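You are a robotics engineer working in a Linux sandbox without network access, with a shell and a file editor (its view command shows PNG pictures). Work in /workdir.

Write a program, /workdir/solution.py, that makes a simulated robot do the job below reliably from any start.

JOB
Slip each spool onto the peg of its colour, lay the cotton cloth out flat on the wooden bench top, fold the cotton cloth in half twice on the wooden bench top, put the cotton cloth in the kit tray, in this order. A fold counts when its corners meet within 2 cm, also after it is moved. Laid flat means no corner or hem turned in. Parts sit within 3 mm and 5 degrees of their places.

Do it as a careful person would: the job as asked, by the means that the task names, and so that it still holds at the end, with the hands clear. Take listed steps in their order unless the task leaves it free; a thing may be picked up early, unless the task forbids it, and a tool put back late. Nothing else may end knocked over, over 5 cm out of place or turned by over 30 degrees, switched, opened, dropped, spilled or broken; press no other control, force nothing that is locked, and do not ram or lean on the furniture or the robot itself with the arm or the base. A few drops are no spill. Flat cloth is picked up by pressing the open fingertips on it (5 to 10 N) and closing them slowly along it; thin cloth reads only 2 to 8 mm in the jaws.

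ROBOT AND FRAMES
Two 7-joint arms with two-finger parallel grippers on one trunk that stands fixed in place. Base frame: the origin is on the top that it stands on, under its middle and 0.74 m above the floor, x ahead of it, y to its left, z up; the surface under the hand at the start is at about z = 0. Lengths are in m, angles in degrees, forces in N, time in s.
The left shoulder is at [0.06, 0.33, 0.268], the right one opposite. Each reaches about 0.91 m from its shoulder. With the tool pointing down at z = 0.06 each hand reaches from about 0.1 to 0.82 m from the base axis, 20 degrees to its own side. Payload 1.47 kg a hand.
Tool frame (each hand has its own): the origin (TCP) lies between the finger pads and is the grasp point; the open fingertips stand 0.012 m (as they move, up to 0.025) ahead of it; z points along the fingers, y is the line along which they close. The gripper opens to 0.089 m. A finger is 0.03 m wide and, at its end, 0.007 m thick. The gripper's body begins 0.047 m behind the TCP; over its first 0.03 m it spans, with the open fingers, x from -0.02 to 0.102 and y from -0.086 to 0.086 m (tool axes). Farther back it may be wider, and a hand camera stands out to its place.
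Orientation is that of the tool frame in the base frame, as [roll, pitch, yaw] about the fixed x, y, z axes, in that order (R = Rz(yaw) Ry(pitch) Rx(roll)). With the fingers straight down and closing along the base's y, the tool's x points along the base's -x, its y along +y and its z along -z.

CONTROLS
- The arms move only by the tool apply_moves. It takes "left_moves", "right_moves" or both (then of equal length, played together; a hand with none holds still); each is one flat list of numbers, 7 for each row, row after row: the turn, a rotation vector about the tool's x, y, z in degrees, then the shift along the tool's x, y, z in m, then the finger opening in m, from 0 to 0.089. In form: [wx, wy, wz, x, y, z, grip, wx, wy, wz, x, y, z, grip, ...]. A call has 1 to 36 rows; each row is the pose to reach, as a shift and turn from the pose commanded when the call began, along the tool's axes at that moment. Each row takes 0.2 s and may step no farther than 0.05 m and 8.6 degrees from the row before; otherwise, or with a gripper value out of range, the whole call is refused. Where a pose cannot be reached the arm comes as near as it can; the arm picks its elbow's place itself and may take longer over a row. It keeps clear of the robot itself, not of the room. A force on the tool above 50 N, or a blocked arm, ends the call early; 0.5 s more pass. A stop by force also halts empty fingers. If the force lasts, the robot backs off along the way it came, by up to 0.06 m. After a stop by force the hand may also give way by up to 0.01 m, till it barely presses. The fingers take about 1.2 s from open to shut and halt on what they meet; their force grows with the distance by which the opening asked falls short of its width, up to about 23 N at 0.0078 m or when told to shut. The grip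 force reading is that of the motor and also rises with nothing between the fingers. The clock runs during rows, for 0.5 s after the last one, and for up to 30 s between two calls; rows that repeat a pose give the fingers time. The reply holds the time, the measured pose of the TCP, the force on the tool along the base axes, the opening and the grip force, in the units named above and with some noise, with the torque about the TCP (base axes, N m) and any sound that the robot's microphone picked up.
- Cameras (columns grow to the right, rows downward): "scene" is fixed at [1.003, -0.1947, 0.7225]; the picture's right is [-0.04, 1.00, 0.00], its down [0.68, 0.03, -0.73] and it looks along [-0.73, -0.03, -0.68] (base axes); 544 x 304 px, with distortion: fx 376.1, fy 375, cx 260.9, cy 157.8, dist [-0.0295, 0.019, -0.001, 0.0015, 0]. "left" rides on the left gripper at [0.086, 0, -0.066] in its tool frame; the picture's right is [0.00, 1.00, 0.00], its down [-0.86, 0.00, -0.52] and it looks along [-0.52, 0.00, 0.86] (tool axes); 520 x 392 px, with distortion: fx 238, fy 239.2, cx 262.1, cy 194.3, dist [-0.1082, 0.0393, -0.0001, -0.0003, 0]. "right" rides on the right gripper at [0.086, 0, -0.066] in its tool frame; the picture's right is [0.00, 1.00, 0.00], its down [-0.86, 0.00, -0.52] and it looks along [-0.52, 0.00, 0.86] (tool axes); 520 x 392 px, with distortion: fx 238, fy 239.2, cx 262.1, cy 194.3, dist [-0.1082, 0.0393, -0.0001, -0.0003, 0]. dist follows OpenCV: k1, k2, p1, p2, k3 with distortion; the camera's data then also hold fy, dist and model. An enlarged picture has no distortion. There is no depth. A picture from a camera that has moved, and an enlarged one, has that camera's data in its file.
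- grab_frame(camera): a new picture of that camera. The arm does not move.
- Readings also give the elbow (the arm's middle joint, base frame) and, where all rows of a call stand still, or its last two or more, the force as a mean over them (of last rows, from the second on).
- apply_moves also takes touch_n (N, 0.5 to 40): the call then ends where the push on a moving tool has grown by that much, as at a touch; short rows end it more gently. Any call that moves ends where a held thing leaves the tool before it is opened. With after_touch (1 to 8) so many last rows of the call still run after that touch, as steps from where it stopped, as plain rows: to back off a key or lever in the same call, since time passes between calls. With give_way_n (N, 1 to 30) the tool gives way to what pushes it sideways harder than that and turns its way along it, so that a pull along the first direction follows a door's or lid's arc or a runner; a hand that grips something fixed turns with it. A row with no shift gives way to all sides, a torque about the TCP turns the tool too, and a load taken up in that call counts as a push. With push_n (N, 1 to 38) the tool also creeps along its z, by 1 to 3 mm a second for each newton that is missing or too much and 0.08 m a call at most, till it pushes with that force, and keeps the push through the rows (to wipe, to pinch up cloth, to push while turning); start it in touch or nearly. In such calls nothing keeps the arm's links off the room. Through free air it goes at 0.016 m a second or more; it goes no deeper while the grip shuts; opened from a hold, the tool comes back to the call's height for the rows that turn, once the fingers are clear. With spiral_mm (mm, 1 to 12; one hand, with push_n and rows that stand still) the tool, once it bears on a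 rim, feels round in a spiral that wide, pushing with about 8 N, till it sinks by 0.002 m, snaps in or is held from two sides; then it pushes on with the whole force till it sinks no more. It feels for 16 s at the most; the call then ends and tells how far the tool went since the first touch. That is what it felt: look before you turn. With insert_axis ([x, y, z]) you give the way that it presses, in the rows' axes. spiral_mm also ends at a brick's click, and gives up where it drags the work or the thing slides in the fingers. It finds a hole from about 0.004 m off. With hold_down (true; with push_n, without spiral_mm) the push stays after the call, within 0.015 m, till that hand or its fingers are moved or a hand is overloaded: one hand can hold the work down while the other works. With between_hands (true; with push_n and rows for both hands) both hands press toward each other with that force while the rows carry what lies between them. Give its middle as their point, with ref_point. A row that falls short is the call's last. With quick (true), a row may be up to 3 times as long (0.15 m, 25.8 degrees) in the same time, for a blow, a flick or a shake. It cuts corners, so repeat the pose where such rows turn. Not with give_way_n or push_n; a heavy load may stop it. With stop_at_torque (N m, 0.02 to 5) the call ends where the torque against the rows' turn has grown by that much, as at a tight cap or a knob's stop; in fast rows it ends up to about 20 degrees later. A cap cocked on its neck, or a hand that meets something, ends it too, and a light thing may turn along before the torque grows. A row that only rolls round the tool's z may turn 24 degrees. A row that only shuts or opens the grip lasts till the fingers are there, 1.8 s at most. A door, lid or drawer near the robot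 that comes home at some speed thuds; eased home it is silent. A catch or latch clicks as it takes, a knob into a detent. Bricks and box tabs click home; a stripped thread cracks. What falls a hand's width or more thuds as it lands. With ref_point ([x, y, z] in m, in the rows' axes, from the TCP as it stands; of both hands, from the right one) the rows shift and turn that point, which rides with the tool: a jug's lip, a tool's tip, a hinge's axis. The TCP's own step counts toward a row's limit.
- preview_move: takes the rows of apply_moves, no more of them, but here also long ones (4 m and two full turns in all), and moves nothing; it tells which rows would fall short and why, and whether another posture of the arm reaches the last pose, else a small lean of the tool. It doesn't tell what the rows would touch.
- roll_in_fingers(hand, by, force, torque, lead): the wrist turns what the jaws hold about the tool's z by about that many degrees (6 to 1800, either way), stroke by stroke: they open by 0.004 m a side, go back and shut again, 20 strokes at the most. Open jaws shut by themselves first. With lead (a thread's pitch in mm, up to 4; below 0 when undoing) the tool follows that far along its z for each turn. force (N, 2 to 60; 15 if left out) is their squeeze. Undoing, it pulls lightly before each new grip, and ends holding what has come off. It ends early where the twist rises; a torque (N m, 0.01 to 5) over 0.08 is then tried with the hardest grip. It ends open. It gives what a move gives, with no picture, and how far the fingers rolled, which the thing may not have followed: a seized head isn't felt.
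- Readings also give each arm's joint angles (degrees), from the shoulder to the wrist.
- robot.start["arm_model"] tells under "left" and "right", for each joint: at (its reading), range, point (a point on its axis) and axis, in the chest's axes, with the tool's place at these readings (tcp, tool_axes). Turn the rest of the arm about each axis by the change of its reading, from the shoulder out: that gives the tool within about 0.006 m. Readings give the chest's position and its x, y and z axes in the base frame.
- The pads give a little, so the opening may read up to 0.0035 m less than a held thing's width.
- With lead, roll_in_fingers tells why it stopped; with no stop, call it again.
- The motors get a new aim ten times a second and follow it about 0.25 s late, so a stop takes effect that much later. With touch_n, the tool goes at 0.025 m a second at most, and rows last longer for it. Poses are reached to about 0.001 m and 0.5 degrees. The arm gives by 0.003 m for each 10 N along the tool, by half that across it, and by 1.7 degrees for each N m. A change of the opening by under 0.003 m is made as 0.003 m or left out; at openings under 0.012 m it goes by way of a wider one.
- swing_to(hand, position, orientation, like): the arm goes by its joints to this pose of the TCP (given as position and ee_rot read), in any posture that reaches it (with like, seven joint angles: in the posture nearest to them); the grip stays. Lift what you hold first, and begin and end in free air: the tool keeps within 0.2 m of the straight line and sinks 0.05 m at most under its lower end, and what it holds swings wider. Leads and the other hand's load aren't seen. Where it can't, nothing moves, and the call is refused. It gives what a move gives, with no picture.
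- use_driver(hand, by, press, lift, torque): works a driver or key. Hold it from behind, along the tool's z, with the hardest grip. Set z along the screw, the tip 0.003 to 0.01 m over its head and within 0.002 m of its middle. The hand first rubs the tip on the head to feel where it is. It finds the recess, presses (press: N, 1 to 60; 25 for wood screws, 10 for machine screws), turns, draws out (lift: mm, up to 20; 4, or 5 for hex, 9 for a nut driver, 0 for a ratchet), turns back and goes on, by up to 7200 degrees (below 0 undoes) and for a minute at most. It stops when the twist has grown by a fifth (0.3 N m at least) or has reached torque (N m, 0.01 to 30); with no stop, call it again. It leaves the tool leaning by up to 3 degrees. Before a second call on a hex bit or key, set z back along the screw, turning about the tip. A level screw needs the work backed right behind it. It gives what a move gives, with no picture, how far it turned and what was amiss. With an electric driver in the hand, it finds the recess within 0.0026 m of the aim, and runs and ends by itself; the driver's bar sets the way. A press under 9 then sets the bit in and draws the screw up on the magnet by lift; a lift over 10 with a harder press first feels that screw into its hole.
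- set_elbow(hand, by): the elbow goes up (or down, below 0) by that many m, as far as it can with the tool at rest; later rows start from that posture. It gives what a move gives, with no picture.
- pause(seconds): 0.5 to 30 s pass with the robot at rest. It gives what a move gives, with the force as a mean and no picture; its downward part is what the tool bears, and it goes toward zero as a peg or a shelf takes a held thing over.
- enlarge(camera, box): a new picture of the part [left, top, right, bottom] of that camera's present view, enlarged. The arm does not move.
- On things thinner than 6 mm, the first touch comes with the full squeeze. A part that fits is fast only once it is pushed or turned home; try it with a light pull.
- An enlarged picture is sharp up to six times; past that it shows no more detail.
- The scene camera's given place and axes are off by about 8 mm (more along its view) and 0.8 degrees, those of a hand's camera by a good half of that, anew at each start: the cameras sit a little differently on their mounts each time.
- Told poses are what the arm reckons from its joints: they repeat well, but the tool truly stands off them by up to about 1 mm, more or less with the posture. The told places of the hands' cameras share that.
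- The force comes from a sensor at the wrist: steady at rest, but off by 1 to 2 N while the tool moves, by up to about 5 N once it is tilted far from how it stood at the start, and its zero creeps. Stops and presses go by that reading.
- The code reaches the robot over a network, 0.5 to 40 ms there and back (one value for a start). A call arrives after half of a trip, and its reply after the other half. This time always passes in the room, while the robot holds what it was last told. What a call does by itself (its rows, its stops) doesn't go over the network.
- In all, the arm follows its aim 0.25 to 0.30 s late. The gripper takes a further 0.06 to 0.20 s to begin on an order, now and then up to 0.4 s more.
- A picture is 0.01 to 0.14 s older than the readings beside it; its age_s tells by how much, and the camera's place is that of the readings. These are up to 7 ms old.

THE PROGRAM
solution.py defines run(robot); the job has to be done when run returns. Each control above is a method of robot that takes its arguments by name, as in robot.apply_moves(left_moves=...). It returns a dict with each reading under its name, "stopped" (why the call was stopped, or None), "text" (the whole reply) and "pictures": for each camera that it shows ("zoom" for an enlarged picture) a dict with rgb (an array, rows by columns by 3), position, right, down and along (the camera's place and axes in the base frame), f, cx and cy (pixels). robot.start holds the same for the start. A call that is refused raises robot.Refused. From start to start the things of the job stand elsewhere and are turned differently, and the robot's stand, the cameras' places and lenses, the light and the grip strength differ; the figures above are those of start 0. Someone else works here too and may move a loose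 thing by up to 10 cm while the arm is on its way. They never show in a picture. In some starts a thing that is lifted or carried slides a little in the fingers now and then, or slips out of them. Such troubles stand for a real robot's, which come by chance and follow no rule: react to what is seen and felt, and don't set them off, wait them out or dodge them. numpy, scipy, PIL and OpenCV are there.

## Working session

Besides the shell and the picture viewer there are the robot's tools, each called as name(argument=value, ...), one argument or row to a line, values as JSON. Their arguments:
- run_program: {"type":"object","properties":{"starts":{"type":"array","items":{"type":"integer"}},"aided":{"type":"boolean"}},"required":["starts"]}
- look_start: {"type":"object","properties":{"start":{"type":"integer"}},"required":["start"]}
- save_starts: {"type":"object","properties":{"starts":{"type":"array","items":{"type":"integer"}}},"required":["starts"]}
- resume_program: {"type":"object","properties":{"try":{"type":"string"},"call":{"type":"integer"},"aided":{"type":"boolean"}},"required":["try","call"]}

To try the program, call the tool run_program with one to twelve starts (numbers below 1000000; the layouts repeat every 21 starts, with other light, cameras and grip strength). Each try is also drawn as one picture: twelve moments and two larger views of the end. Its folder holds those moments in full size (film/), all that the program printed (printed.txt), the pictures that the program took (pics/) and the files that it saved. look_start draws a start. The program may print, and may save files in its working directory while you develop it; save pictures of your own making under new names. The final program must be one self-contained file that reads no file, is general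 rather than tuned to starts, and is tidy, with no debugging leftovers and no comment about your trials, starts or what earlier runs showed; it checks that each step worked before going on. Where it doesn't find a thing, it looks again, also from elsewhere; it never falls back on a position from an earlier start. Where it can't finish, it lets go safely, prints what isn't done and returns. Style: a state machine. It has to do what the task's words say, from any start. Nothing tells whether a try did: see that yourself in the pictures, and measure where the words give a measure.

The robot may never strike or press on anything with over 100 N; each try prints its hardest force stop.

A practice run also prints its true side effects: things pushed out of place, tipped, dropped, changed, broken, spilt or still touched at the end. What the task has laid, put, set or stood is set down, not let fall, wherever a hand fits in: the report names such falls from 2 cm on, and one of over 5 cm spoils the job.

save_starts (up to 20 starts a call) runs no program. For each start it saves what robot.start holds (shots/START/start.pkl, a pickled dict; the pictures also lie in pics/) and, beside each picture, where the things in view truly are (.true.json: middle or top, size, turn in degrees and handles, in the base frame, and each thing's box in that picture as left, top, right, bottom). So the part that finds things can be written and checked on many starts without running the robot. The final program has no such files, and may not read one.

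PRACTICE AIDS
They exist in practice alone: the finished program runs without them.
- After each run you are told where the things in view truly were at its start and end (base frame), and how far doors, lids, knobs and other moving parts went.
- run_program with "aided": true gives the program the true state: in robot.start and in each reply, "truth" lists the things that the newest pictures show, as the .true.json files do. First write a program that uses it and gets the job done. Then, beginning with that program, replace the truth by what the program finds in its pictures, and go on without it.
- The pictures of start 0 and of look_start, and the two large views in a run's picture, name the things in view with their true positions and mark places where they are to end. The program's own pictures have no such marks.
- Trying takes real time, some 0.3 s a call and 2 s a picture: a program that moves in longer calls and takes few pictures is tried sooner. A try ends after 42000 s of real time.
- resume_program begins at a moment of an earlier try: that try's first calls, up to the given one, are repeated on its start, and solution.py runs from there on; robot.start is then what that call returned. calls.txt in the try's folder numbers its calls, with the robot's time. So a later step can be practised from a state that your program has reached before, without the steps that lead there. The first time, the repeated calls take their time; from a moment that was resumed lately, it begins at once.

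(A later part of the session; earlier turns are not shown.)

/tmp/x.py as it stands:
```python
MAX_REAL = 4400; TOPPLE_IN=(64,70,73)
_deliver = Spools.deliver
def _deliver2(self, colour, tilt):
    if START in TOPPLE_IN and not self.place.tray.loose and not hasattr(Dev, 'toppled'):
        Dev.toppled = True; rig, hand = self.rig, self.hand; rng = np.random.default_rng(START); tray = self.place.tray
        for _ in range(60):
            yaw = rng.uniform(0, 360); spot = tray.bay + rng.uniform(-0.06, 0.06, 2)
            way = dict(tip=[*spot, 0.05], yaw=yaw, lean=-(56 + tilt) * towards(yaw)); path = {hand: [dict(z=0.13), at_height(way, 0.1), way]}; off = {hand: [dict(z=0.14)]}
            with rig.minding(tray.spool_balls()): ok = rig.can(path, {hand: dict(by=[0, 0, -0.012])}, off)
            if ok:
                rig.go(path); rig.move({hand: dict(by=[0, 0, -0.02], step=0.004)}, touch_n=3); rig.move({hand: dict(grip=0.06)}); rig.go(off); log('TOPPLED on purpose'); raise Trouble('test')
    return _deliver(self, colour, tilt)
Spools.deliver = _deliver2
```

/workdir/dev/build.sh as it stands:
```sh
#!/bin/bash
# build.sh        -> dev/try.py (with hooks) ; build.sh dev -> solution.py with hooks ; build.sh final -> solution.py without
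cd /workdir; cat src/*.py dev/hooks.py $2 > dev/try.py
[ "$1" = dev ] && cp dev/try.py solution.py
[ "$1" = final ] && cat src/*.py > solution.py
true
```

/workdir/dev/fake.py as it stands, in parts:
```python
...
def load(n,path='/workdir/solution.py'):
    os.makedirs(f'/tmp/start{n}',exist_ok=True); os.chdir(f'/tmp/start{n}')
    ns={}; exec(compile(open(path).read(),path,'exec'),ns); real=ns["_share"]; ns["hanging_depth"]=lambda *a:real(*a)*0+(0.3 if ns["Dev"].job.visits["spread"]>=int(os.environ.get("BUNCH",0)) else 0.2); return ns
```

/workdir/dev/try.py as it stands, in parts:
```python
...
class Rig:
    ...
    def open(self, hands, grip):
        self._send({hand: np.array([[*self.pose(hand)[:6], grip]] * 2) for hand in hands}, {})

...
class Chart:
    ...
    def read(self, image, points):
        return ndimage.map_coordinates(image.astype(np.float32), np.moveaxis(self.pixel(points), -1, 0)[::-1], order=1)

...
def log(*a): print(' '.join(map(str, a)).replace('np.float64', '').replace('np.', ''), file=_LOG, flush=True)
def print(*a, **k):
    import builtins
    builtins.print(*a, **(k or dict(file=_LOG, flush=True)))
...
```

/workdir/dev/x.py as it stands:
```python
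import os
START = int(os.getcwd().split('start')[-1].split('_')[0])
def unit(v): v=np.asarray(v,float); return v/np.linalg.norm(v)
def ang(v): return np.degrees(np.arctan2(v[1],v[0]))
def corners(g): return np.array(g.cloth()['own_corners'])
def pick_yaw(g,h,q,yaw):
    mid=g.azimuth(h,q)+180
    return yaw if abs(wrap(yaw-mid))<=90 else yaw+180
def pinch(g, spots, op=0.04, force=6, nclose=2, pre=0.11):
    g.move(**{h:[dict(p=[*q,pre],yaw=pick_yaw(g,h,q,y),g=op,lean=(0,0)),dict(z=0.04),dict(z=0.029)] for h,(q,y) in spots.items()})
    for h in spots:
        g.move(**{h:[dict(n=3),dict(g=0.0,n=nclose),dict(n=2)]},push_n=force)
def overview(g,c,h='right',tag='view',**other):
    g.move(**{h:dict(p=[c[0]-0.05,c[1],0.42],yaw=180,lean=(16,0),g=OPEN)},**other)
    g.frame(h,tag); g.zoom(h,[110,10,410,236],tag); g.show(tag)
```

```bash
cd /workdir; for s in 72 75 67 80; do echo "=== $s"; awk '/^STATE fold_twice/{p=1} /^STATE turn_round/{p=0} p' runs/037_start$s/log.txt | cut -c1-200; done; ls runs/037_start72/film; sed -n 140,158p runs/037_start72/calls.txt | cut -c1-160
```

```text
=== 72
STATE fold_twice t 254.4 real 1298
  [143] t=258.2 r swing p=[0.6679, -0.182, 0.1606] o=[6, -6, 52] F=[0.3, -0.9, -0.4] w=0.0888 gf=0.0 j=[-3, 40, 0, 81, 53, 78, 149]  
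  [144] t=261.9 l swing p=[0.6675, 0.0682, 0.16] o=[-6, -6, -52] F=[1.0, -0.1, -1.0] w=0.0888 gf=0.0 j=[7, 41, 2, 81, 56, 69, 155]  
  [145] t=263.1 l p=[0.6674, 0.0698, 0.0875] o=[-6, -5, -52] F=[1.5, -0.4, -1.4] w=0.0801 gf=0.1 j=[7, 48, 3, 82, 58, 64, 149]  
  [145] t=263.1 r p=[0.6665, -0.1824, 0.0873] o=[6, -5, 52] F=[0.3, -0.5, -0.5] w=0.0801 gf=0.2 j=[-3, 47, 0, 83, 55, 72, 144]  
  [146] t=265.4 l p=[0.6413, 0.0068, 0.0052] o=[-6, -6, -52] F=[1.3, -0.1, -0.9] w=0.0801 gf=0.0 j=[12, 55, 6, 82, 63, 54, 144]  
  [146] t=265.4 r p=[0.6422, -0.1201, 0.0055] o=[6, -5, 52] F=[0.1, -0.4, -0.4] w=0.0801 gf=0.0 j=[2, 52, 4, 88, 60, 61, 138]  
  [147] t=268.6 l p=[0.6422, 0.029, 0.0182] o=[-6, -5, -52] F=[1.3, -0.8, -0.9] w=0.0021 gf=27.8 j=[10, 53, 6, 85, 62, 56, 144]  
  [147] t=268.6 r p=[0.6425, -0.1425, 0.0183] o=[6, -6, 52] F=[0.6, -0.2, -0.1] w=0.0021 gf=28.0 j=[0, 50, 3, 88, 58, 64, 138]  
CLAMP (True, {'right': [646, -145], 'left': [641, 32]}, [(0.0021, 27.8), (0.0021, 28.0)])
  [148] t=275.4 l p=[0.2882, 0.0227, 0.0355] o=[180, 0, -48] F=[1.6, -0.3, -0.7] w=0.0021 gf=27.4 j=[13, 7, 28, 156, 114, 35, -69]  
  [148] t=275.4 r p=[0.2914, -0.1371, 0.0364] o=[180, 0, 48] F=[-0.1, -0.4, -0.3] w=0.0021 gf=28.0 j=[-4, -2, 20, 166, 91, 46, -68]  
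  [149] t=277.9 l p=[0.2883, 0.0579, 0.1132] o=[180, 0, -48] F=[1.0, -0.2, -0.8] w=0.018 gf=0.0 j=[11, -19, 24, 165, 92, 44, -43]  
  [149] t=277.9 r p=[0.2913, -0.1726, 0.1148] o=[180, 0, 48] F=[0.2, -0.4, -0.5] w=0.018 gf=0.1 j=[-10, -27, 13, 171, 68, 60, -47]  
STATE inspect t 277.9 real 1455
  [150] t=279.0 r p=[0.2922, -0.1722, 0.1603] o=[180, -8, 49] F=[0.4, -0.3, -0.4] w=0.018 gf=0.0 j=[-13, -29, 12, 164, 57, 73, -36]  
  [151] t=279.8 l p=[0.288, 0.0577, 0.1593] o=[180, 0, -48] F=[0.9, -0.5, -0.7] w=0.018 gf=0.0 j=[12, -30, 22, 165, 83, 49, -30]  
  [152] t=282.9 l swing p=[0.4782, 0.366, 0.2703] o=[-175, 0, 0] F=[0.1, -0.3, -0.6] w=0.018 gf=0.1 j=[-6, -11, 1, 122, 0, 69, 0]  
  [153] t=285.7 r swing p=[0.3103, -0.0571, 0.2815] o=[180, 17, 0] F=[-0.3, -0.4, 0.3] w=0.018 gf=0.1 j=[52, -29, 2, 139, -15, 61, 61]  
  [154] t=287.8 l p=[0.4787, 0.3671, 0.2699] o=[-175, 0, 0] F=[0.1, 0.0, -0.3] w=0.0888 gf=0.0 j=[-6, -11, 1, 121, 0, 70, 0]  
  [154] t=287.8 r p=[0.3098, -0.0584, 0.2812] o=[-180, 17, 0] F=[-0.3, -0.4, 0.3] w=0.0888 gf=0.1 j=[52, -30, 2, 140, -14, 61, 60]  
SEEN inspect2 area 0.25 cut 0 ('corners', [[465, -148], [461, 28], [281, 23], [287, -150]], 'sides', [178, 176, 181, 173], 'gaps', [1, 0, 1, 5]) -> turn_round
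TRUE inspect2 call 156 [[296, -150, 1], [304, -151, 1], [282, -144, 7], [289, -147, 1]] open 0.26 top 0.018 spread [8, 24]
=== 75
STATE fold_twice t 232.2 real 1200
  [129] t=235.8 r swing p=[0.6674, -0.1806, 0.1591] o=[6, -5, 52] F=[0.7, 0.5, 0.4] w=0.0886 gf=0.1 j=[-2, 40, -1, 82, 54, 77, 149]  
  [130] t=239.6 l swing p=[0.6678, 0.0696, 0.1601] o=[-6, -5, -52] F=[0.0, -0.1, 0.0] w=0.0889 gf=0.1 j=[7, 41, 2, 81, 56, 69, 155]  
  [131] t=241.3 l p=[0.6659, 0.0693, 0.088] o=[-6, -6, -52] F=[0.0, 0.0, 0.0] w=0.0799 gf=0.0 j=[7, 48, 3, 82, 58, 64, 149]  
  [131] t=241.3 r p=[0.6671, -0.1801, 0.0889] o=[6, -5, 52] F=[0.7, 0.7, 0.3] w=0.0796 gf=0.1 j=[-2, 47, 0, 82, 55, 73, 144]  
  [132] t=243.6 l p=[0.6425, 0.0074, 0.0051] o=[-6, -5, -52] F=[-0.1, 0.0, 0.0] w=0.0799 gf=0.1 j=[12, 55, 5, 82, 64, 55, 144]  
  [132] t=243.6 r p=[0.6419, -0.118, 0.0058] o=[6, -5, 52] F=[0.5, 0.5, 0.0] w=0.0796 gf=0.0 j=[2, 52, 3, 88, 60, 61, 138]  
  [133] t=246.7 l p=[0.6432, 0.0273, 0.0218] o=[-6, -5, -52] F=[-0.3, -1.5, 4.8] w=0.0025 gf=27.8 j=[10, 53, 4, 84, 64, 57, 143]  
  [133] t=246.7 r p=[0.6426, -0.139, 0.0177] o=[6, -5, 52] F=[1.4, 2.0, 0.9] w=0.0022 gf=27.8 j=[1, 50, 2, 88, 59, 64, 138]  
CLAMP (True, {'right': [643, -143], 'left': [643, 32]}, [(0.0025, 27.8), (0.0022, 27.8)])
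  [134] t=253.4 l p=[0.2882, 0.0256, 0.0332] o=[-180, 0, -48] F=[0.3, -2.1, 0.1] w=0.0022 gf=27.6 j=[12, 7, 28, 156, 114, 35, -69]  
  [134] t=253.4 r p=[0.2899, -0.138, 0.035] o=[-180, 0, 48] F=[0.4, 2.4, 0.2] w=0.0022 gf=28.4 j=[-4, -2, 20, 166, 91, 46, -69]  
  [135] t=255.9 l p=[0.2889, 0.0614, 0.111] o=[-180, 0, -48] F=[0.0, 0.0, 0.1] w=0.018 gf=0.1 j=[10, -19, 24, 165, 92, 44, -43]  
  [135] t=255.9 r p=[0.2892, -0.174, 0.1135] o=[-180, 0, 48] F=[0.6, 0.4, 0.0] w=0.018 gf=0.2 j=[-12, -28, 15, 171, 68, 61, -48]  
STATE inspect t 255.9 real 1374
  [136] t=256.9 r p=[0.2895, -0.1739, 0.1596] o=[-180, -8, 49] F=[0.9, 0.6, 0.1] w=0.018 gf=0.0 j=[-14, -29, 12, 164, 57, 73, -36]  
  [137] t=257.8 l p=[0.2884, 0.0606, 0.1609] o=[-180, 0, -48] F=[0.0, 0.0, -0.1] w=0.018 gf=0.1 j=[11, -31, 22, 165, 82, 50, -28]  
  [138] t=260.9 l swing p=[0.4786, 0.366, 0.2701] o=[-175, 0, 0] F=[0.1, 0.0, 0.0] w=0.018 gf=0.1 j=[-5, -11, 0, 121, 0, 70, 0]  
  [139] t=263.5 r swing p=[0.3119, -0.0551, 0.2814] o=[180, 17, 0] F=[0.2, -0.2, -0.3] w=0.018 gf=0.0 j=[53, -29, 2, 138, -15, 61, 61]  
  [140] t=265.5 l p=[0.4783, 0.3669, 0.2697] o=[-175, 0, 0] F=[0.0, 0.1, 0.0] w=0.0889 gf=0.0 j=[-5, -11, 0, 122, 0, 69, -1]  
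  [140] t=265.5 r p=[0.3114, -0.0562, 0.2812] o=[180, 17, 0] F=[0.1, -0.1, -0.2] w=0.0886 gf=0.0 j=[52, -29, 2, 139, -14, 61, 60]  
SEEN inspect2 area 0.252 cut 0 ('corners', [[459, -146], [459, 35], [280, 28], [280, -146]], 'sides', [179, 180, 179, 173], 'gaps', [0, 2, 0, 7]) -> turn_round
TRUE inspect2 call 142 [[294, -147, 2], [286, -145, 1], [279, -139, 2], [304, -145, 1]] open 0.26 top 0.019 spread [9, 26]
=== 67
STATE fold_twice t 271.1 real 1556
  [146] t=275.5 r swing p=[0.6672, -0.1817, 0.16] o=[6, -5, 52] F=[-0.1, 0.2, -0.1] w=0.0888 gf=0.1 j=[-2, 40, -1, 82, 53, 77, 149]  
  [147] t=279.2 l swing p=[0.6668, 0.0628, 0.1606] o=[-6, -6, -52] F=[0.5, -0.1, 0.0] w=0.0888 gf=0.0 j=[9, 41, 0, 81, 58, 69, 155]  
  [148] t=280.4 l p=[0.6677, 0.0631, 0.0875] o=[-6, -6, -52] F=[0.1, -0.2, 0.1] w=0.0801 gf=0.0 j=[9, 48, 1, 81, 60, 65, 149]  
  [148] t=280.4 r p=[0.6673, -0.1819, 0.088] o=[6, -5, 52] F=[-0.3, 0.0, 0.2] w=0.0795 gf=0.1 j=[-2, 47, 0, 82, 55, 73, 143]  
  [149] t=282.7 l p=[0.6427, 0.0, 0.0059] o=[-6, -5, -52] F=[0.3, 0.1, 0.5] w=0.0801 gf=0.0 j=[13, 56, 4, 82, 65, 54, 144]  
  [149] t=282.7 r p=[0.6422, -0.1204, 0.0052] o=[6, -5, 52] F=[-0.2, 0.1, 0.1] w=0.0795 gf=0.0 j=[2, 52, 3, 88, 60, 62, 138]  
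  [150] t=285.6 l p=[0.6418, 0.0229, 0.0177] o=[-6, -6, -52] F=[0.4, -0.4, 0.4] w=0.0021 gf=28.1 j=[11, 53, 4, 84, 64, 57, 143]  
  [150] t=285.6 r p=[0.642, -0.1425, 0.0181] o=[6, -5, 51] F=[-0.2, 0.2, 1.0] w=0.0021 gf=27.8 j=[1, 50, 2, 89, 59, 64, 138]  
CLAMP (True, {'right': [643, -145], 'left': [642, 26]}, [(0.0021, 28.1), (0.0021, 27.8)])
  [151] t=292.5 l p=[0.292, 0.0218, 0.036] o=[-180, 0, -48] F=[0.4, -0.8, 0.4] w=0.0021 gf=27.9 j=[13, 7, 27, 155, 113, 35, -68]  
  [151] t=292.5 r p=[0.2911, -0.1421, 0.037] o=[-180, 0, 48] F=[-0.1, 0.6, 0.3] w=0.0021 gf=28.0 j=[-5, -2, 19, 166, 89, 47, -68]  
  [152] t=295.0 l p=[0.2916, 0.0565, 0.1144] o=[-180, 0, -48] F=[0.1, -0.4, 0.1] w=0.018 gf=0.0 j=[11, -19, 24, 164, 93, 44, -43]  
  [152] t=295.0 r p=[0.2911, -0.1774, 0.1148] o=[-180, 0, 48] F=[-0.3, -0.1, 0.3] w=0.018 gf=0.1 j=[-12, -27, 14, 170, 67, 62, -48]  
STATE inspect t 295.0 real 1713
  [153] t=296.0 r p=[0.291, -0.1774, 0.1599] o=[-180, -8, 49] F=[-0.7, 0.1, 0.2] w=0.018 gf=0.1 j=[-14, -29, 11, 164, 56, 74, -36]  
  [154] t=296.8 l p=[0.2912, 0.057, 0.1606] o=[-180, 0, -48] F=[0.1, -0.5, 0.4] w=0.018 gf=0.1 j=[12, -30, 22, 165, 83, 49, -30]  
  [155] t=299.9 l swing p=[0.4777, 0.3659, 0.2698] o=[-175, 0, 0] F=[0.0, -0.1, 0.2] w=0.018 gf=0.1 j=[-7, -11, 2, 122, 0, 69, 0]  
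  [156] t=302.7 r swing p=[0.3141, -0.0579, 0.2809] o=[180, 17, 0] F=[-0.2, -0.2, 0.4] w=0.018 gf=0.1 j=[52, -29, 2, 139, -15, 61, 60]  
  [157] t=304.7 l p=[0.4792, 0.3676, 0.2704] o=[-175, 0, 0] F=[0.0, -0.1, 0.4] w=0.0888 gf=0.2 j=[-7, -11, 2, 121, 0, 69, 0]  
  [157] t=304.7 r p=[0.3143, -0.059, 0.2817] o=[180, 17, 0] F=[-0.2, 0.0, 0.3] w=0.0888 gf=0.0 j=[52, -29, 2, 139, -14, 61, 60]  
SEEN inspect2 area 0.252 cut 0 ('corners', [[458, -150], [459, 29], [280, 31], [280, -146]], 'sides', [177, 179, 179, 177], 'gaps', [0, 2, 6, 5]) -> turn_round
TRUE inspect2 call 159 [[288, -145, 2], [291, -145, 1], [279, -139, 7], [285, -140, 1]] open 0.25 top 0.02 spread [6, 15]
=== 80
STATE fold_twice t 255.0 real 1327
  [146] t=259.6 r swing p=[0.6677, -0.182, 0.1596] o=[6, -5, 52] F=[0.3, -0.3, -0.8] w=0.0884 gf=0.1 j=[-2, 40, -1, 82, 53, 77, 149]  
  [147] t=263.4 l swing p=[0.6679, 0.0671, 0.16] o=[-6, -6, -52] F=[0.1, 0.0, -0.2] w=0.0884 gf=0.0 j=[7, 41, 2, 81, 56, 69, 155]  
  [148] t=265.3 l p=[0.668, 0.0668, 0.088] o=[-6, -5, -52] F=[0.0, 0.1, 0.0] w=0.0796 gf=0.0 j=[7, 48, 3, 82, 58, 64, 149]  
  [148] t=265.3 r p=[0.6674, -0.1829, 0.088] o=[6, -6, 52] F=[1.1, 0.4, -0.5] w=0.0796 gf=0.1 j=[-3, 47, 0, 82, 55, 73, 144]  
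  [149] t=267.5 l p=[0.6429, 0.0058, 0.0047] o=[-6, -5, -52] F=[-0.3, -0.1, -0.4] w=0.0796 gf=0.1 j=[12, 56, 6, 82, 63, 54, 145]  
  [149] t=267.5 r p=[0.6434, -0.1211, 0.0044] o=[6, -6, 52] F=[0.9, -0.1, -1.0] w=0.0796 gf=0.1 j=[2, 52, 3, 87, 60, 62, 138]  
  [150] t=270.7 l p=[0.6426, 0.0268, 0.0195] o=[-6, -5, -52] F=[-0.3, -0.8, 2.4] w=0.0023 gf=24.8 j=[11, 53, 4, 84, 64, 57, 143]  
  [150] t=270.7 r p=[0.643, -0.1426, 0.0185] o=[6, -5, 52] F=[1.0, 0.3, -0.5] w=0.0021 gf=24.7 j=[0, 50, 2, 88, 59, 64, 138]  
CLAMP (True, {'right': [647, -146], 'left': [641, 30]}, [(0.0023, 24.8), (0.0021, 24.7)])
  [151] t=277.6 l p=[0.2887, 0.0211, 0.0343] o=[180, 0, -48] F=[0.0, -0.3, 0.1] w=0.0021 gf=24.2 j=[13, 7, 28, 155, 114, 35, -70]  
  [151] t=277.6 r p=[0.298, -0.141, 0.0352] o=[180, 0, 48] F=[1.1, 0.5, -0.7] w=0.0021 gf=25.0 j=[-5, -1, 19, 165, 89, 46, -68]  
  [152] t=280.1 l p=[0.2891, 0.0567, 0.1117] o=[180, 0, -48] F=[0.0, 0.1, -0.2] w=0.0179 gf=0.0 j=[11, -19, 24, 164, 93, 44, -43]  
  [152] t=280.1 r p=[0.2983, -0.176, 0.1133] o=[180, 0, 47] F=[0.8, 0.3, -0.9] w=0.0179 gf=0.1 j=[-12, -25, 14, 169, 68, 60, -48]  
STATE inspect t 280.1 real 1512
  [153] t=281.0 r p=[0.2984, -0.1764, 0.1597] o=[180, -6, 48] F=[1.1, 0.5, -0.9] w=0.0179 gf=0.1 j=[-13, -30, 12, 164, 58, 71, -37]  
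  [154] t=282.0 l p=[0.2896, 0.0569, 0.161] o=[180, 0, -48] F=[0.0, 0.0, -0.2] w=0.0179 gf=0.0 j=[12, -30, 22, 165, 82, 49, -29]  
  [155] t=284.5 l swing p=[0.4782, 0.3669, 0.2702] o=[-175, 0, 0] F=[0.1, -0.2, 0.0] w=0.0179 gf=0.1 j=[-6, -11, 1, 122, 0, 69, 0]  
  [156] t=288.0 r swing p=[0.3162, -0.059, 0.2822] o=[180, 17, 0] F=[0.1, -0.6, -0.2] w=0.0179 gf=0.0 j=[52, -29, 2, 139, -14, 61, 60]  
  [157] t=289.4 l p=[0.4784, 0.3668, 0.2699] o=[-175, 0, 0] F=[-0.1, 0.0, 0.0] w=0.0889 gf=0.1 j=[-6, -11, 1, 121, 0, 70, 0]  
  [157] t=289.4 r p=[0.3171, -0.0591, 0.2821] o=[180, 17, 0] F=[0.1, -0.4, 0.1] w=0.0889 gf=0.1 j=[51, -29, 2, 139, -14, 61, 60]  
SEEN inspect2 area 0.25 cut 0 ('corners', [[466, -147], [461, 31], [281, 26], [289, -147]], 'sides', [178, 179, 180, 173], 'gaps', [1, 2, 2, 1]) -> turn_round
TRUE inspect2 call 159 [[290, -148, 2], [291, -148, 1], [288, -147, 7], [292, -148, 3]] open 0.26 top 0.016 spread [2, 7]
00_0s.png
01_19s.png
02_47s.png
03_68s.png
04_93s.png
05_110s.png
06_143s.png
07_166s.png
08_207s.png
09_246s.png
10_319s.png
11_373s.png
140 254.4 s apply_moves
141 254.4 s enlarge
142 254.7 s grab_frame
143 258.2 s swing_to
144 261.9 s swing_to
145 263.1 s apply_moves
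146 265.4 s apply_moves
147 268.6 s apply_moves
148 275.4 s apply_moves
149 277.9 s apply_moves
150 279.0 s apply_moves
151 279.8 s apply_moves
152 282.9 s swing_to
153 285.7 s swing_to
154 287.8 s apply_moves
155 287.9 s enlarge
156 288.1 s grab_frame
157 300.3 s apply_moves
158 301.3 s apply_moves
```

```bash
cd /workdir; cat > dev/stats.py <<'EOF'
# stats.py RUNS : shear of the flat cloth, offsets after fold 1, drag and landing in fold 2
import glob,re,sys,numpy as np
for run in sys.argv[1:]:
  for f in sorted(glob.glob(f'/workdir/runs/{run}_start*/log.txt'),key=lambda f:int(f.split('start')[1].split('/')[0])):
    s=f.split('start')[1].split('/')[0]; L=open(f).read().splitlines(); obs=[]
    for i,l in enumerate(L):
        if l.startswith('SEEN') and L[i+1].startswith('TRUE'):
            C=np.array(eval(re.search(r'(\[\[.*\]\])',L[i+1]).group(1)),float); m=re.search(r"'corners', (\[\[.*?\]\])",l)
            obs.append((l.split()[1],l.split('-> ')[1],C,np.array(eval(m.group(1)),float) if m else None))
    for k,(tag,nx,C,S) in enumerate(obs[:-1]):
        if nx=='fold_once' and obs[k+1][0]=='inspect1':
            d=lambda a,b:np.linalg.norm(C[a]-C[b]); o=np.argsort(C[:,0]); rear=sorted(o[:2],key=lambda i:-C[i,1]); front=sorted(o[2:],key=lambda i:-C[i,1])
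            D=obs[k+1][2]
            print(run,s,'F1 idx RL,RR,FL,FR',*rear,*front,'d02-d13 %3.0f'%(d(0,2)-d(1,3)),'RLFR-RRFL %3.0f'%(d(rear[0],front[1])-d(rear[1],front[0])),'z',C[rear+front,2].astype(int).tolist(),'| top-bottom L',(D[rear[0]]-D[front[0]]).astype(int).tolist(),'R',(D[rear[1]]-D[front[1]]).astype(int).tolist())
        if nx=='fold_twice' and obs[k+1][0]=='inspect2':
            D=obs[k+1][2]; o=np.argsort(C[:,0]); r=S[np.argsort(S[:,0])[:2]]; r=r[r[:,1].argmin()]
            print(run,s,'      F2 drag',(D[o[:2]]-C[o[:2]])[:,:2].astype(int).tolist(),'rear-seen',(C[o[:2],:2]-r).astype(int).tolist(),'front',C[o[2:]].astype(int).tolist(),'land-seen',(D[o[2:],:2]-r).astype(int).tolist())
EOF
python3 dev/stats.py 035 036 037
```

```text
035 27 F1 idx RL,RR,FL,FR 0 1 3 2 d02-d13  10 RLFR-RRFL  10 z [1, 14, 1, 4] | top-bottom L [-357, -2, 0] R [-353, 6, 11]
035 27       F2 drag [[0, 0], [-2, -3]] rear-seen [[-5, 0], [1, 5]] front [[591, -218, -6], [594, -221, 0]] land-seen [[3, 1], [2, -2]]
035 31 F1 idx RL,RR,FL,FR 0 1 3 2 d02-d13  18 RLFR-RRFL  18 z [1, 1, 10, 1] | top-bottom L [-6, -5, 3] R [-8, -1, 1]
035 31       F2 drag [[0, 0], [0, 0]] rear-seen [[-2, -4], [4, 0]] front [[638, -145, 5], [646, -144, -6]] land-seen [[5, -2], [-2, -1]]
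035 34 F1 idx RL,RR,FL,FR 0 3 1 2 d02-d13   7 RLFR-RRFL   7 z [1, 11, 1, 4] | top-bottom L [-3, -2, 1] R [-5, -3, 12]
035 34       F2 drag [[-1, 0], [0, 1]] rear-seen [[-1, -1], [2, 0]] front [[635, -137, -15], [642, -141, 12]] land-seen [[-1, 12], [-1, 4]]
035 35 F1 idx RL,RR,FL,FR 0 1 3 2 d02-d13  10 RLFR-RRFL  10 z [1, 1, 1, 1] | top-bottom L [-4, -2, 1] R [-5, 0, 2]
035 35       F2 drag [[7, -2], [7, -3]] rear-seen [[-4, -4], [0, -1]] front [[640, -145, 2], [643, -145, -7]] land-seen [[4, -4], [0, -1]]
035 37 F1 idx RL,RR,FL,FR 0 1 3 2 d02-d13   8 RLFR-RRFL   8 z [1, 1, 1, 1] | top-bottom L [-10, -4, 0] R [-3, -5, 1]
035 37       F2 drag [[0, 0], [-1, 0]] rear-seen [[-2, -2], [8, 3]] front [[644, -147, 1], [646, -141, -6]] land-seen [[1, 1], [-2, 6]]
035 39 F1 idx RL,RR,FL,FR 3 0 2 1 d02-d13   3 RLFR-RRFL  -3 z [1, 1, 1, 4] | top-bottom L [3, 0, 1] R [5, 1, 1]
035 39       F2 drag [[-4, 0], [-4, 1]] rear-seen [[-1, 1], [2, 0]] front [[639, -143, -1], [644, -141, -1]] land-seen [[4, -2], [2, -5]]
035 40 F1 idx RL,RR,FL,FR 0 1 3 2 d02-d13  16 RLFR-RRFL  16 z [1, 4, 1, 1] | top-bottom L [-9, -5, 1] R [-10, -2, 5]
035 40       F2 drag [[-1, 0], [0, 0]] rear-seen [[-1, -7], [7, -2]] front [[638, -145, 6], [647, -143, -7]] land-seen [[3, -4], [-2, -2]]
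035 62 F1 idx RL,RR,FL,FR 0 1 3 2 d02-d13  17 RLFR-RRFL  17 z [1, 10, 1, 1] | top-bottom L [-10, -2, 0] R [-10, -2, 7]
035 62       F2 drag [[11, -4], [11, -4]] rear-seen [[-4, -1], [6, 2]] front [[633, -145, 11], [644, -143, -5]] land-seen [[3, -2], [-5, 3]]
036 42 F1 idx RL,RR,FL,FR 2 1 3 0 d02-d13   1 RLFR-RRFL   1 z [1, 1, 1, 1] | top-bottom L [-6, -2, 1] R [0, -6, 0]
036 42       F2 drag [[0, 0], [-1, 1]] rear-seen [[-3, 0], [4, 1]] front [[637, -361, -9], [639, -354, -7]] land-seen [[9, 6], [4, 13]]
036 43 F1 idx RL,RR,FL,FR 3 0 2 1 d02-d13   9 RLFR-RRFL  -9 z [1, 1, 2, 2] | top-bottom L [6, 2, 1] R [7, -4, 0]
036 43       F2 drag [[-3, -1], [-6, -1]] rear-seen [[0, 5], [6, 7]] front [[638, -144, -1], [645, -147, -1]] land-seen [[2, 4], [-3, 0]]
036 49 F1 idx RL,RR,FL,FR 0 1 3 2 d02-d13  13 RLFR-RRFL  13 z [1, 1, 1, 1] | top-bottom L [-9, -2, 0] R [-9, -2, 1]
036 49       F2 drag [[-1, 0], [-1, 0]] rear-seen [[-1, -3], [8, -1]] front [[639, -205, 2], [644, -204, -11]] land-seen [[8, -4], [0, 1]]
036 50 F1 idx RL,RR,FL,FR 0 1 3 2 d02-d13  15 RLFR-RRFL  15 z [1, 1, 1, 1] | top-bottom L [-10, -4, 2] R [-7, -1, 2]
036 50       F2 drag [[-1, -1], [-1, -1]] rear-seen [[-4, -4], [5, 1]] front [[641, -145, 2], [646, -144, -7]] land-seen [[3, -5], [-5, -2]]
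036 51 F1 idx RL,RR,FL,FR 2 1 3 0 d02-d13   6 RLFR-RRFL   6 z [1, 1, 6, 1] | top-bottom L [-5, -2, 0] R [1, -3, 1]
036 51       F2 drag [[188, 252], [188, 255]] rear-seen [[0, -1], [5, 2]] front [[644, -141, -11], [647, -144, -5]] land-seen [[161, 519], [193, 544]]
036 54 F1 idx RL,RR,FL,FR 0 1 3 2 d02-d13  13 RLFR-RRFL  13 z [1, 9, 1, 1] | top-bottom L [-5, -4, 1] R [-7, 2, 9]
036 54       F2 drag [[0, -1], [0, -1]] rear-seen [[-3, 1], [2, 5]] front [[637, -144, 10], [642, -145, -8]] land-seen [[0, 2], [-5, 4]]
037 64 F1 idx RL,RR,FL,FR 0 1 3 2 d02-d13  16 RLFR-RRFL  16 z [1, 8, 1, 1] | top-bottom L [-12, -11, 8] R [-9, -1, 9]
037 64       F2 drag [[-1, -3], [4, 2]] rear-seen [[4, 0], [15, 11]] front [[638, -146, 10], [645, -146, -8]] land-seen [[2, -2], [-3, 0]]
037 65 F1 idx RL,RR,FL,FR 0 1 3 2 d02-d13   7 RLFR-RRFL   7 z [1, 4, 1, 1] | top-bottom L [-3, -2, 1] R [-6, -1, 2]
037 65       F2 drag [[4, -2], [4, -1]] rear-seen [[-1, 1], [3, 2]] front [[638, -146, 6], [643, -145, -4]] land-seen [[2, 2], [-4, 5]]
037 66 F1 idx RL,RR,FL,FR 3 2 0 1 d02-d13   8 RLFR-RRFL  -8 z [1, 1, 1, 11] | top-bottom L [7, -8, 0] R [10, 0, 6]
037 66       F2 drag [[0, 0], [0, 0]] rear-seen [[1, 3], [8, -5]] front [[632, -145, -3], [642, -146, 6]] land-seen [[8, 2], [-2, 2]]
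037 67 F1 idx RL,RR,FL,FR 0 3 1 2 d02-d13   5 RLFR-RRFL   5 z [1, 15, 1, 4] | top-bottom L [-4, 1, 0] R [-9, 3, 15]
037 67       F2 drag [[1, 0], [0, 0]] rear-seen [[-1, 4], [3, 4]] front [[639, -136, 16], [645, -138, -8]] land-seen [[-3, 9], [-9, 10]]
037 68 F1 idx RL,RR,FL,FR 3 0 2 1 d02-d13  -8 RLFR-RRFL   8 z [3, 1, 1, 5] | top-bottom L [-1, 10, 3] R [-1, 0, 1]
037 68 F1 idx RL,RR,FL,FR 3 0 2 1 d02-d13   4 RLFR-RRFL  -4 z [1, 1, 1, 1] | top-bottom L [4, -1, 0] R [8, -2, 0]
037 72 F1 idx RL,RR,FL,FR 0 3 1 2 d02-d13  11 RLFR-RRFL  11 z [1, 10, 1, 1] | top-bottom L [-9, 1, 0] R [-13, -6, 11]
037 72       F2 drag [[14, -4], [14, -4]] rear-seen [[-3, -1], [5, -2]] front [[633, -146, 11], [644, -140, -8]] land-seen [[4, -2], [-3, 1]]
037 73 F1 idx RL,RR,FL,FR 0 1 3 2 d02-d13  22 RLFR-RRFL  22 z [1, 1, 13, 1] | top-bottom L [-7, -3, 3] R [-9, -1, 5]
037 73       F2 drag [[0, 0], [0, 0]] rear-seen [[0, -4], [7, -1]] front [[637, -161, 5], [643, -160, -8]] land-seen [[4, -2], [-5, 1]]
037 75 F1 idx RL,RR,FL,FR 0 1 3 2 d02-d13  15 RLFR-RRFL  15 z [1, 9, 1, 1] | top-bottom L [-11, -2, 0] R [-8, -3, 9]
037 75       F2 drag [[9, -2], [8, -2]] rear-seen [[-1, -1], [10, 1]] front [[638, -140, 9], [643, -137, -8]] land-seen [[0, -1], [-7, 5]]
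037 78 F1 idx RL,RR,FL,FR 0 1 3 2 d02-d13  10 RLFR-RRFL  10 z [1, 3, 1, 1] | top-bottom L [-7, -1, 1] R [-7, 0, 2]
037 78 F1 idx RL,RR,FL,FR 0 1 3 2 d02-d13  10 RLFR-RRFL  10 z [1, 3, 1, 1] | top-bottom L [-7, 0, 1] R [-6, -1, 3]
037 78       F2 drag [[0, 0], [0, 1]] rear-seen [[-1, -3], [6, -3]] front [[592, -206, 2], [596, -206, -6]] land-seen [[-1, -3], [-5, 0]]
037 80 F1 idx RL,RR,FL,FR 0 3 1 2 d02-d13   6 RLFR-RRFL   6 z [1, 1, 1, 3] | top-bottom L [-2, 0, 1] R [-4, 3, 2]
037 80       F2 drag [[0, 0], [0, 0]] rear-seen [[-2, 0], [-1, 0]] front [[641, -145, -12], [641, -143, -1]] land-seen [[-4, 1], [0, 0]]
```

```bash
cd /workdir; echo "MAX_REAL = 4400" > /tmp/x.py; dev/build.sh x /tmp/x.py; cat dev/world.py dev/l0.py; python3 - <<'EOF'
import pickle,glob
for n in sorted(int(f.split('/')[-2]) for f in glob.glob('/workdir/shots/*/start.pkl')):
    s=pickle.load(open(f'/workdir/shots/{n}/start.pkl','rb'))
    if n%21 in (7,0,1): print(n,n%21,s['left_position'],s['left_joint angles'],s['right_position'],s['right_joint angles'],s['chest position'])
EOF
```

```text
import json,numpy as np,glob
def world(s):
    s%=21; T=[]
    for f in glob.glob(f'/workdir/shots/{s}/pics/*.true.json')+glob.glob(f'/workdir/shots/{s+21}/pics/*.true.json'): T+=json.load(open(f))['things']
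    t=[x for x in T if x['name']=='kit tray' and 'centre' in x][0]; b=([x for x in T if 'bench' in x['name']]+[dict(top=[.218,.2])])[0]; c=[x for x in T if 'cloth' in x['name']]
    sp=[]
    for x in T:
        if 'spool' in x['name'] and x['centre'][:2] not in sp: sp.append(x['centre'][:2])
    return dict(tray=np.array(t['centre'][:2]),yaw=t['yaw'],front=b['top'][0]+.4025,right=b['top'][1]-.7,cloth=c[0] if c else None,spools=sp)
import os; os.environ['OMP_NUM_THREADS']=os.environ['OPENBLAS_NUM_THREADS']='1'
import sys,time; sys.path.insert(0,'/workdir/dev')
from fake import *
n=int(os.environ.get('N',0)); ns=load(n,'/workdir/dev/try.py'); f=Fake(n,ns); ns['STOP_AT']=(os.environ.get('AT','fold_once'),); ns['run'](f)
globals().update({k:v for k,v in ns.items() if k not in ('__name__','print','log')}); job=Dev.job; rig,place,brink,fold,stow,fingers=job.rig,job.place,job.brink,job.folding,job.stowing,job.fingers
exec(open(sys.argv[1]).read())
0 0 [0.3897, -0.0408, 0.311] [43.6, 3.2, 5.0, 99.5, -0.3, 77.3, -131.4] [0.3745, -0.4043, 0.3422] [-49.5, -34.6, 25.8, 125.6, 14.3, 86.3, 151.3] [-0.0, -0.0001, 0.268]
1 1 [0.4402, 0.4663, 0.2978] [-66.8, -19.9, 40.5, 120.3, 13.2, 75.5, 148.6] [0.4536, 0.0898, 0.2735] [42.2, 19.7, 5.7, 84.0, -2.0, 76.2, -132.0] [-0.0002, -0.0, 0.2679]
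7 7 [0.399, 0.2344, 0.3348] [36.0, -25.8, -15.8, 123.1, -6.9, 81.9, -157.4] [0.3765, -0.1069, 0.3413] [48.6, -18.0, -11.2, 116.2, -3.5, 81.5, -141.5] [-0.0001, 0.0002, 0.2679]
21 0 [0.5389, -0.0031, 0.274] [16.8, 23.0, 23.3, 81.2, -9.1, 77.7, -139.6] [0.4126, -0.3688, 0.2739] [-55.9, -32.9, 40.3, 131.6, 21.2, 75.6, 154.1] [0.0001, 0.0, 0.2679]
22 1 [0.352, 0.5065, 0.3517] [-53.7, -27.9, 16.9, 121.7, 7.9, 85.2, 140.7] [0.3856, 0.0684, 0.3507] [46.8, 7.6, 4.4, 87.7, -0.6, 84.8, -128.9] [0.0001, 0.0, 0.2678]
28 7 [0.3578, 0.1591, 0.3403] [61.8, -29.5, -24.0, 123.3, -11.6, 84.0, -138.3] [0.4378, -0.1503, 0.2717] [83.2, -19.0, -51.2, 121.2, -15.5, 71.6, -141.4] [-0.0002, -0.0001, 0.2681]
42 0 [0.4627, -0.015, 0.3064] [25.3, 10.5, 17.1, 91.7, -3.2, 78.3, -137.2] [0.4025, -0.4642, 0.3505] [-63.5, -26.3, 32.5, 117.5, 13.9, 85.3, 145.0] [-0.0002, -0.0, 0.2679]
43 1 [0.3386, 0.5248, 0.3514] [-39.2, -26.6, 3.3, 122.0, 1.4, 84.6, 143.7] [0.4616, 0.0333, 0.3441] [36.2, 13.3, 7.1, 81.5, -1.6, 85.3, -136.7] [-0.0, -0.0001, 0.2681]
63 0 [0.4625, -0.0137, 0.2943] [30.5, 10.0, 11.1, 94.0, -2.0, 76.1, -138.1] [0.4577, -0.4485, 0.2432] [-72.8, -18.2, 51.1, 125.7, 15.4, 66.7, 150.7] [-0.0001, 0.0, 0.2682]
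64 1 [0.4186, 0.4851, 0.2897] [-42.4, -17.8, 16.6, 124.1, 5.2, 73.1, 151.9] [0.5095, 0.018, 0.2474] [22.7, 19.3, 18.1, 89.8, -6.1, 71.8, -138.2] [-0.0001, 0.0001, 0.268]
70 7 [0.4209, 0.1921, 0.2956] [38.8, -18.7, -15.4, 124.0, -5.1, 74.1, -154.6] [0.4293, -0.1734, 0.2734] [82.3, -24.9, -50.7, 123.9, -19.9, 73.4, -139.7] [0.0001, 0.0001, 0.2678]
```

```bash
cd /workdir; awk '/^STATE stow/{p=1} p' runs/037_start66/log.txt | cut -c1-260 | head -40; grep -E "^(SEEN|TRUE inspect)" runs/037_start66/log.txt | cut -c1-220 | sed -n 1,26p
```

```text
STATE stow t 573.1 real 3572
  [300] t=579.3 l p=[0.6673, 0.0631, 0.0888] o=[-6, -6, -52] F=[-1.1, 0.9, 0.8] w=0.0795 gf=0.0 j=[5, 48, 6, 81, 56, 63, 151]  
  [300] t=579.3 r p=[0.6685, -0.1843, 0.0893] o=[6, -5, 52] F=[-0.6, -0.6, -0.9] w=0.0801 gf=0.0 j=[4, 47, -10, 82, 61, 77, 141]  
  [301] t=581.4 l p=[0.6411, 0.0022, 0.0044] o=[-6, -6, -52] F=[-0.8, 1.3, 0.4] w=0.0795 gf=0.0 j=[10, 56, 10, 82, 60, 52, 145]  
  [301] t=581.4 r p=[0.6423, -0.1251, 0.0042] o=[6, -5, 52] F=[-1.2, -1.2, -0.6] w=0.0801 gf=0.0 j=[9, 52, -8, 87, 67, 67, 135]  
  [302] t=584.4 l p=[0.6424, 0.0218, 0.021] o=[-6, -5, -52] F=[-1.4, -1.2, 4.2] w=0.0039 gf=20.7 j=[8, 53, 9, 85, 60, 54, 144]  
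  [302] t=584.4 r p=[0.6429, -0.143, 0.0217] o=[6, -6, 52] F=[-2.1, 1.1, 4.3] w=0.0031 gf=20.2 j=[8, 50, -8, 87, 66, 70, 136]  
CLAMP (True, {'right': [642, -148], 'left': [647, 27]}, [(0.0039, 20.7), (0.0031, 20.2)])
  [303] t=592.2 l p=[0.457, 0.2614, 0.255] o=[-156, -13, -44] F=[-2.7, -5.5, -0.3] w=0.0031 gf=20.3 j=[-18, 0, 6, 119, 39, 88, 0]  
  [303] t=592.2 r p=[0.4157, 0.1209, 0.2583] o=[124, 7, 23] F=[0.7, 6.1, -0.2] w=0.0031 gf=19.7 j=[22, 5, 28, 115, 12, 39, 98]  
  [304] t=594.0 l p=[0.4447, 0.3665, 0.2579] o=[-163, -18, -42] F=[-4.4, -7.6, 0.3] w=0.0031 gf=20.0 j=[-24, 8, 0, 108, 30, 100, -12]  
  [304] t=594.0 r p=[0.3869, 0.2271, 0.2626] o=[117, 9, 23] F=[2.5, 8.1, 0.3] w=0.0036 gf=19.9 j=[35, 18, 27, 99, -7, 40, 126]  
  [305] t=600.9 l p=[0.2706, 0.4436, 0.0418] o=[157, -18, -43] F=[-4.3, -7.2, 0.4] w=0.0031 gf=20.3 j=[-70, 15, 26, 140, 12, 69, -74]  
  [305] t=600.9 r p=[0.2114, 0.2998, 0.0484] o=[157, 10, 22] F=[2.6, 7.6, -0.2] w=0.0039 gf=19.8 j=[62, 37, 14, 105, -39, 18, 130]  
  [306] t=604.7 l p=[0.2827, 0.472, 0.1357] o=[157, -18, -42] F=[-1.0, 0.8, 0.2] w=0.0179 gf=0.0 j=[-84, 5, 38, 133, 13, 86, -74]  
  [306] t=604.7 r p=[0.1986, 0.2716, 0.1371] o=[157, 9, 21] F=[-1.0, -0.6, -0.5] w=0.0185 gf=0.1 j=[56, 23, 23, 112, -29, 26, 123]  
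STOW ([321, 334], 67, [157.0, -18.0, -42.0])
STATE inspect t 604.7 real 4035
  [307] t=605.6 l p=[0.2833, 0.4725, 0.1601] o=[157, -18, -42] F=[-1.1, 0.6, 0.0] w=0.0179 gf=0.1 j=[-84, 2, 38, 131, 14, 90, -74]  
  [308] t=606.4 r p=[0.1991, 0.273, 0.1409] o=[157, 9, 22] F=[-1.0, 0.1, 1.3] w=0.0185 gf=0.1 j=[56, 23, 22, 112, -29, 26, 122]  STOP stopped in row 1 (left hand): the arm was blocked (arm near the other arm); the commanded pose is now the meas
  [309] t=607.2 r p=[0.1986, 0.2715, 0.1442] o=[156, 9, 21] F=[-1.1, -0.2, 0.0] w=0.0185 gf=0.1 j=[56, 22, 23, 112, -28, 26, 122]  
TROUBLE the arm fell short ['inspect:1879', 'see_cloth:1111', 'tour:989', 'reach:437', 'rise:424', 'go:349'] lsway-26
TRUE trouble call 309 [[263, 444, 11], [275, 446, 7], [261, 448, 7], [270, 448, 12]] open 0.26 top 0.026 spread [7, 14]
inspect: the arm fell short
STATE inspect t 607.2 real 4042
  [310] t=608.1 r p=[0.1986, 0.2713, 0.1437] o=[156, 9, 21] F=[-1.1, -0.4, -0.1] w=0.0185 gf=0.1 j=[56, 22, 23, 112, -28, 26, 122]  
  [311] t=608.9 r p=[0.1986, 0.2714, 0.1437] o=[156, 9, 21] F=[-1.1, -0.3, 0.1] w=0.0185 gf=0.0 j=[56, 22, 23, 112, -28, 26, 122]  
TROUBLE the arm fell short ['inspect:1879', 'see_cloth:1111', 'tour:989', 'reach:437', 'rise:424', 'go:349'] lsway-27
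TRUE trouble call 311 [[263, 444, 11], [275, 446, 7], [261, 448, 7], [270, 448, 12]] open 0.26 top 0.026 spread [7, 14]
inspect: the arm fell short
STATE inspect t 608.9 real 4047
  [312] t=609.8 r p=[0.1986, 0.2714, 0.1437] o=[156, 9, 21] F=[-1.1, -0.4, -0.1] w=0.0185 gf=0.0 j=[56, 22, 23, 112, -28, 26, 122]  
  [313] t=610.6 r p=[0.1986, 0.2714, 0.1437] o=[156, 9, 21] F=[-1.0, -0.3, 0.1] w=0.0185 gf=0.1 j=[56, 22, 23, 112, -28, 26, 122]  
TROUBLE the arm fell short ['inspect:1879', 'see_cloth:1111', 'tour:989', 'reach:437', 'rise:424', 'go:349'] lsway-27
TRUE trouble call 313 [[263, 444, 11], [275, 446, 7], [261, 448, 7], [270, 448, 12]] open 0.26 top 0.026 spread [7, 14]
inspect: the arm fell short
STATE inspect t 610.6 real 4052
  [314] t=611.5 r p=[0.1986, 0.2714, 0.1437] o=[156, 9, 21] F=[-0.9, -0.1, 0.1] w=0.0185 gf=0.1 j=[56, 22, 23, 112, -28, 26, 122]  
  [315] t=612.3 r p=[0.1986, 0.2714, 0.1437] o=[156, 9, 21] F=[-1.1, -0.3, 0.0] w=0.0185 gf=0.1 j=[56, 22, 23, 112, -28, 26, 122]  
TROUBLE the arm fell short ['inspect:1879', 'see_cloth:1111', 'tour:989', 'reach:437', 'rise:424', 'go:349'] lsway-27
SEEN inspect0 area 0.192 cut 0 None -> spread
TRUE inspect0 call 73 [[258, -474, 1], [327, -406, 24], [368, -386, 1], [221, -314, 1]] open 0.21 top 0.067 spread [100, 164]
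SEEN inspect0 area 0.187 cut 0 None -> spread
TRUE inspect0 call 100 [[274, -465, 1], [325, -403, 24], [365, -383, 1], [227, -327, 1]] open 0.21 top 0.064 spread [84, 149]
SEEN inspect0 area 0.265 cut 0 ('corners', [[339, -423], [483, -170], [341, -87], [269, -355]], 'sides', [98, 292, 164, 278], 'gaps', [25, 20, 49, 14]) -> spread
TRUE inspect0 call 109 [[347, -381, 21], [365, -332, 8], [425, -229, 10], [270, -189, 3]] open 0.28 top 0.056 spread [119, 208]
SEEN inspect0 area 0.427 cut 0 None -> spread
TRUE inspect0 call 128 [[548, -223, 26], [553, -178, 1], [581, 24, 22], [327, -34, 3]] open 0.44 top 0.039 spread [205, 292]
SEEN inspect0 area 0.635 cut 0 ('corners', [[628, -236], [632, 88], [407, 117], [362, -215]], 'sides', [267, 324, 227, 336], 'gaps', [2, 17, 25, 11]) -> haul
TRUE inspect0 call 143 [[370, -215, 1], [430, 66, 1], [621, 90, -111], [636, -236, -88]] open 0.68 top 0.018 spread [281, 411]
SEEN inspect0 area 0.953 cut 0 ('corners', [[600, -217], [599, 131], [248, 120], [246, -220]], 'sides', [353, 348, 352, 340], 'gaps', [6, 0, 29, 8]) -> spread
TRUE inspect0 call 156 [[249, -218, 1], [276, 69, 1], [598, 134, 6], [602, -211, 1]] open 0.98 top 0.013 spread [329, 496]
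SEEN inspect0 area 0.773 cut 0 ('corners', [[625, -251], [627, 100], [344, 94], [342, -253]], 'sides', [283, 351, 283, 347], 'gaps', [1, 2, 34, 8]) -> haul
TRUE inspect0 call 174 [[345, -252, 1], [374, 42, 1], [629, 103, -69], [625, -247, -71]] open 0.81 top 0.013 spread [289, 460]
SEEN inspect0 area 0.971 cut 0 ('corners', [[599, -253], [604, 101], [251, 96], [247, -251]], 'sides', [352, 354, 353, 347], 'gaps', [3, 3, 32, 6]) -> spread
TRUE inspect0 call 187 [[249, -252, 1], [279, 44, 1], [601, 101, 4], [601, -249, 1]] open 0.99 top 0.012 spread [327, 499]
SEEN inspect0 area 0.759 cut 0 ('corners', [[629, -237], [627, 111], [368, 139], [342, -214]], 'sides', [287, 347, 261, 354], 'gaps', [4, 2, 10, 4]) -> haul
TRUE inspect0 call 205 [[372, 134, 1], [623, 94, -73], [636, -236, -69], [345, -218, 1]] open 0.81 top 0.007 spread [300, 460]
SEEN inspect0 area 0.984 cut 0 ('corners', [[603, -220], [596, 134], [245, 135], [249, -216]], 'sides', [355, 354, 351, 351], 'gaps', [5, 12, 5, 2]) -> spread
TRUE inspect0 call 218 [[246, 133, 1], [588, 123, 10], [603, -216, 1], [248, -220, 1]] open 1.0 top 0.01 spread [342, 499]
SEEN inspect0 area 0.779 cut 0 ('corners', [[630, -252], [628, 100], [343, 86], [359, -267]], 'sides', [272, 352, 285, 354], 'gaps', [4, 2, 2, 5]) -> haul
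TRUE inspect0 call 237 [[625, 97, -68], [624, -236, -82], [360, -269, 1], [340, 85, 1]] open 0.82 top 0.006 spread [293, 457]
SEEN inspect0 area 0.988 cut 0 ('corners', [[602, -265], [607, 86], [255, 90], [247, -265]], 'sides', [355, 351, 352, 355], 'gaps', [5, 6, 3, 3]) -> fold_once
TRUE inspect0 call 250 [[605, 82, 1], [598, -260, 11], [247, -268, 1], [249, 87, 1]] open 0.99 top 0.011 spread [351, 501]
SEEN inspect1 area 0.498 cut 0 ('corners', [[611, -148], [607, 28], [255, 32], [247, -142]], 'sides', [364, 177, 353, 174], 'gaps', [4, 2, 1, 9]) -> bring_out
TRUE inspect1 call 262 [[248, -138, 1], [599, -146, 1], [609, -146, 7], [255, -146, 1]] open 0.51 top 0.009 spread [12, 361]
```

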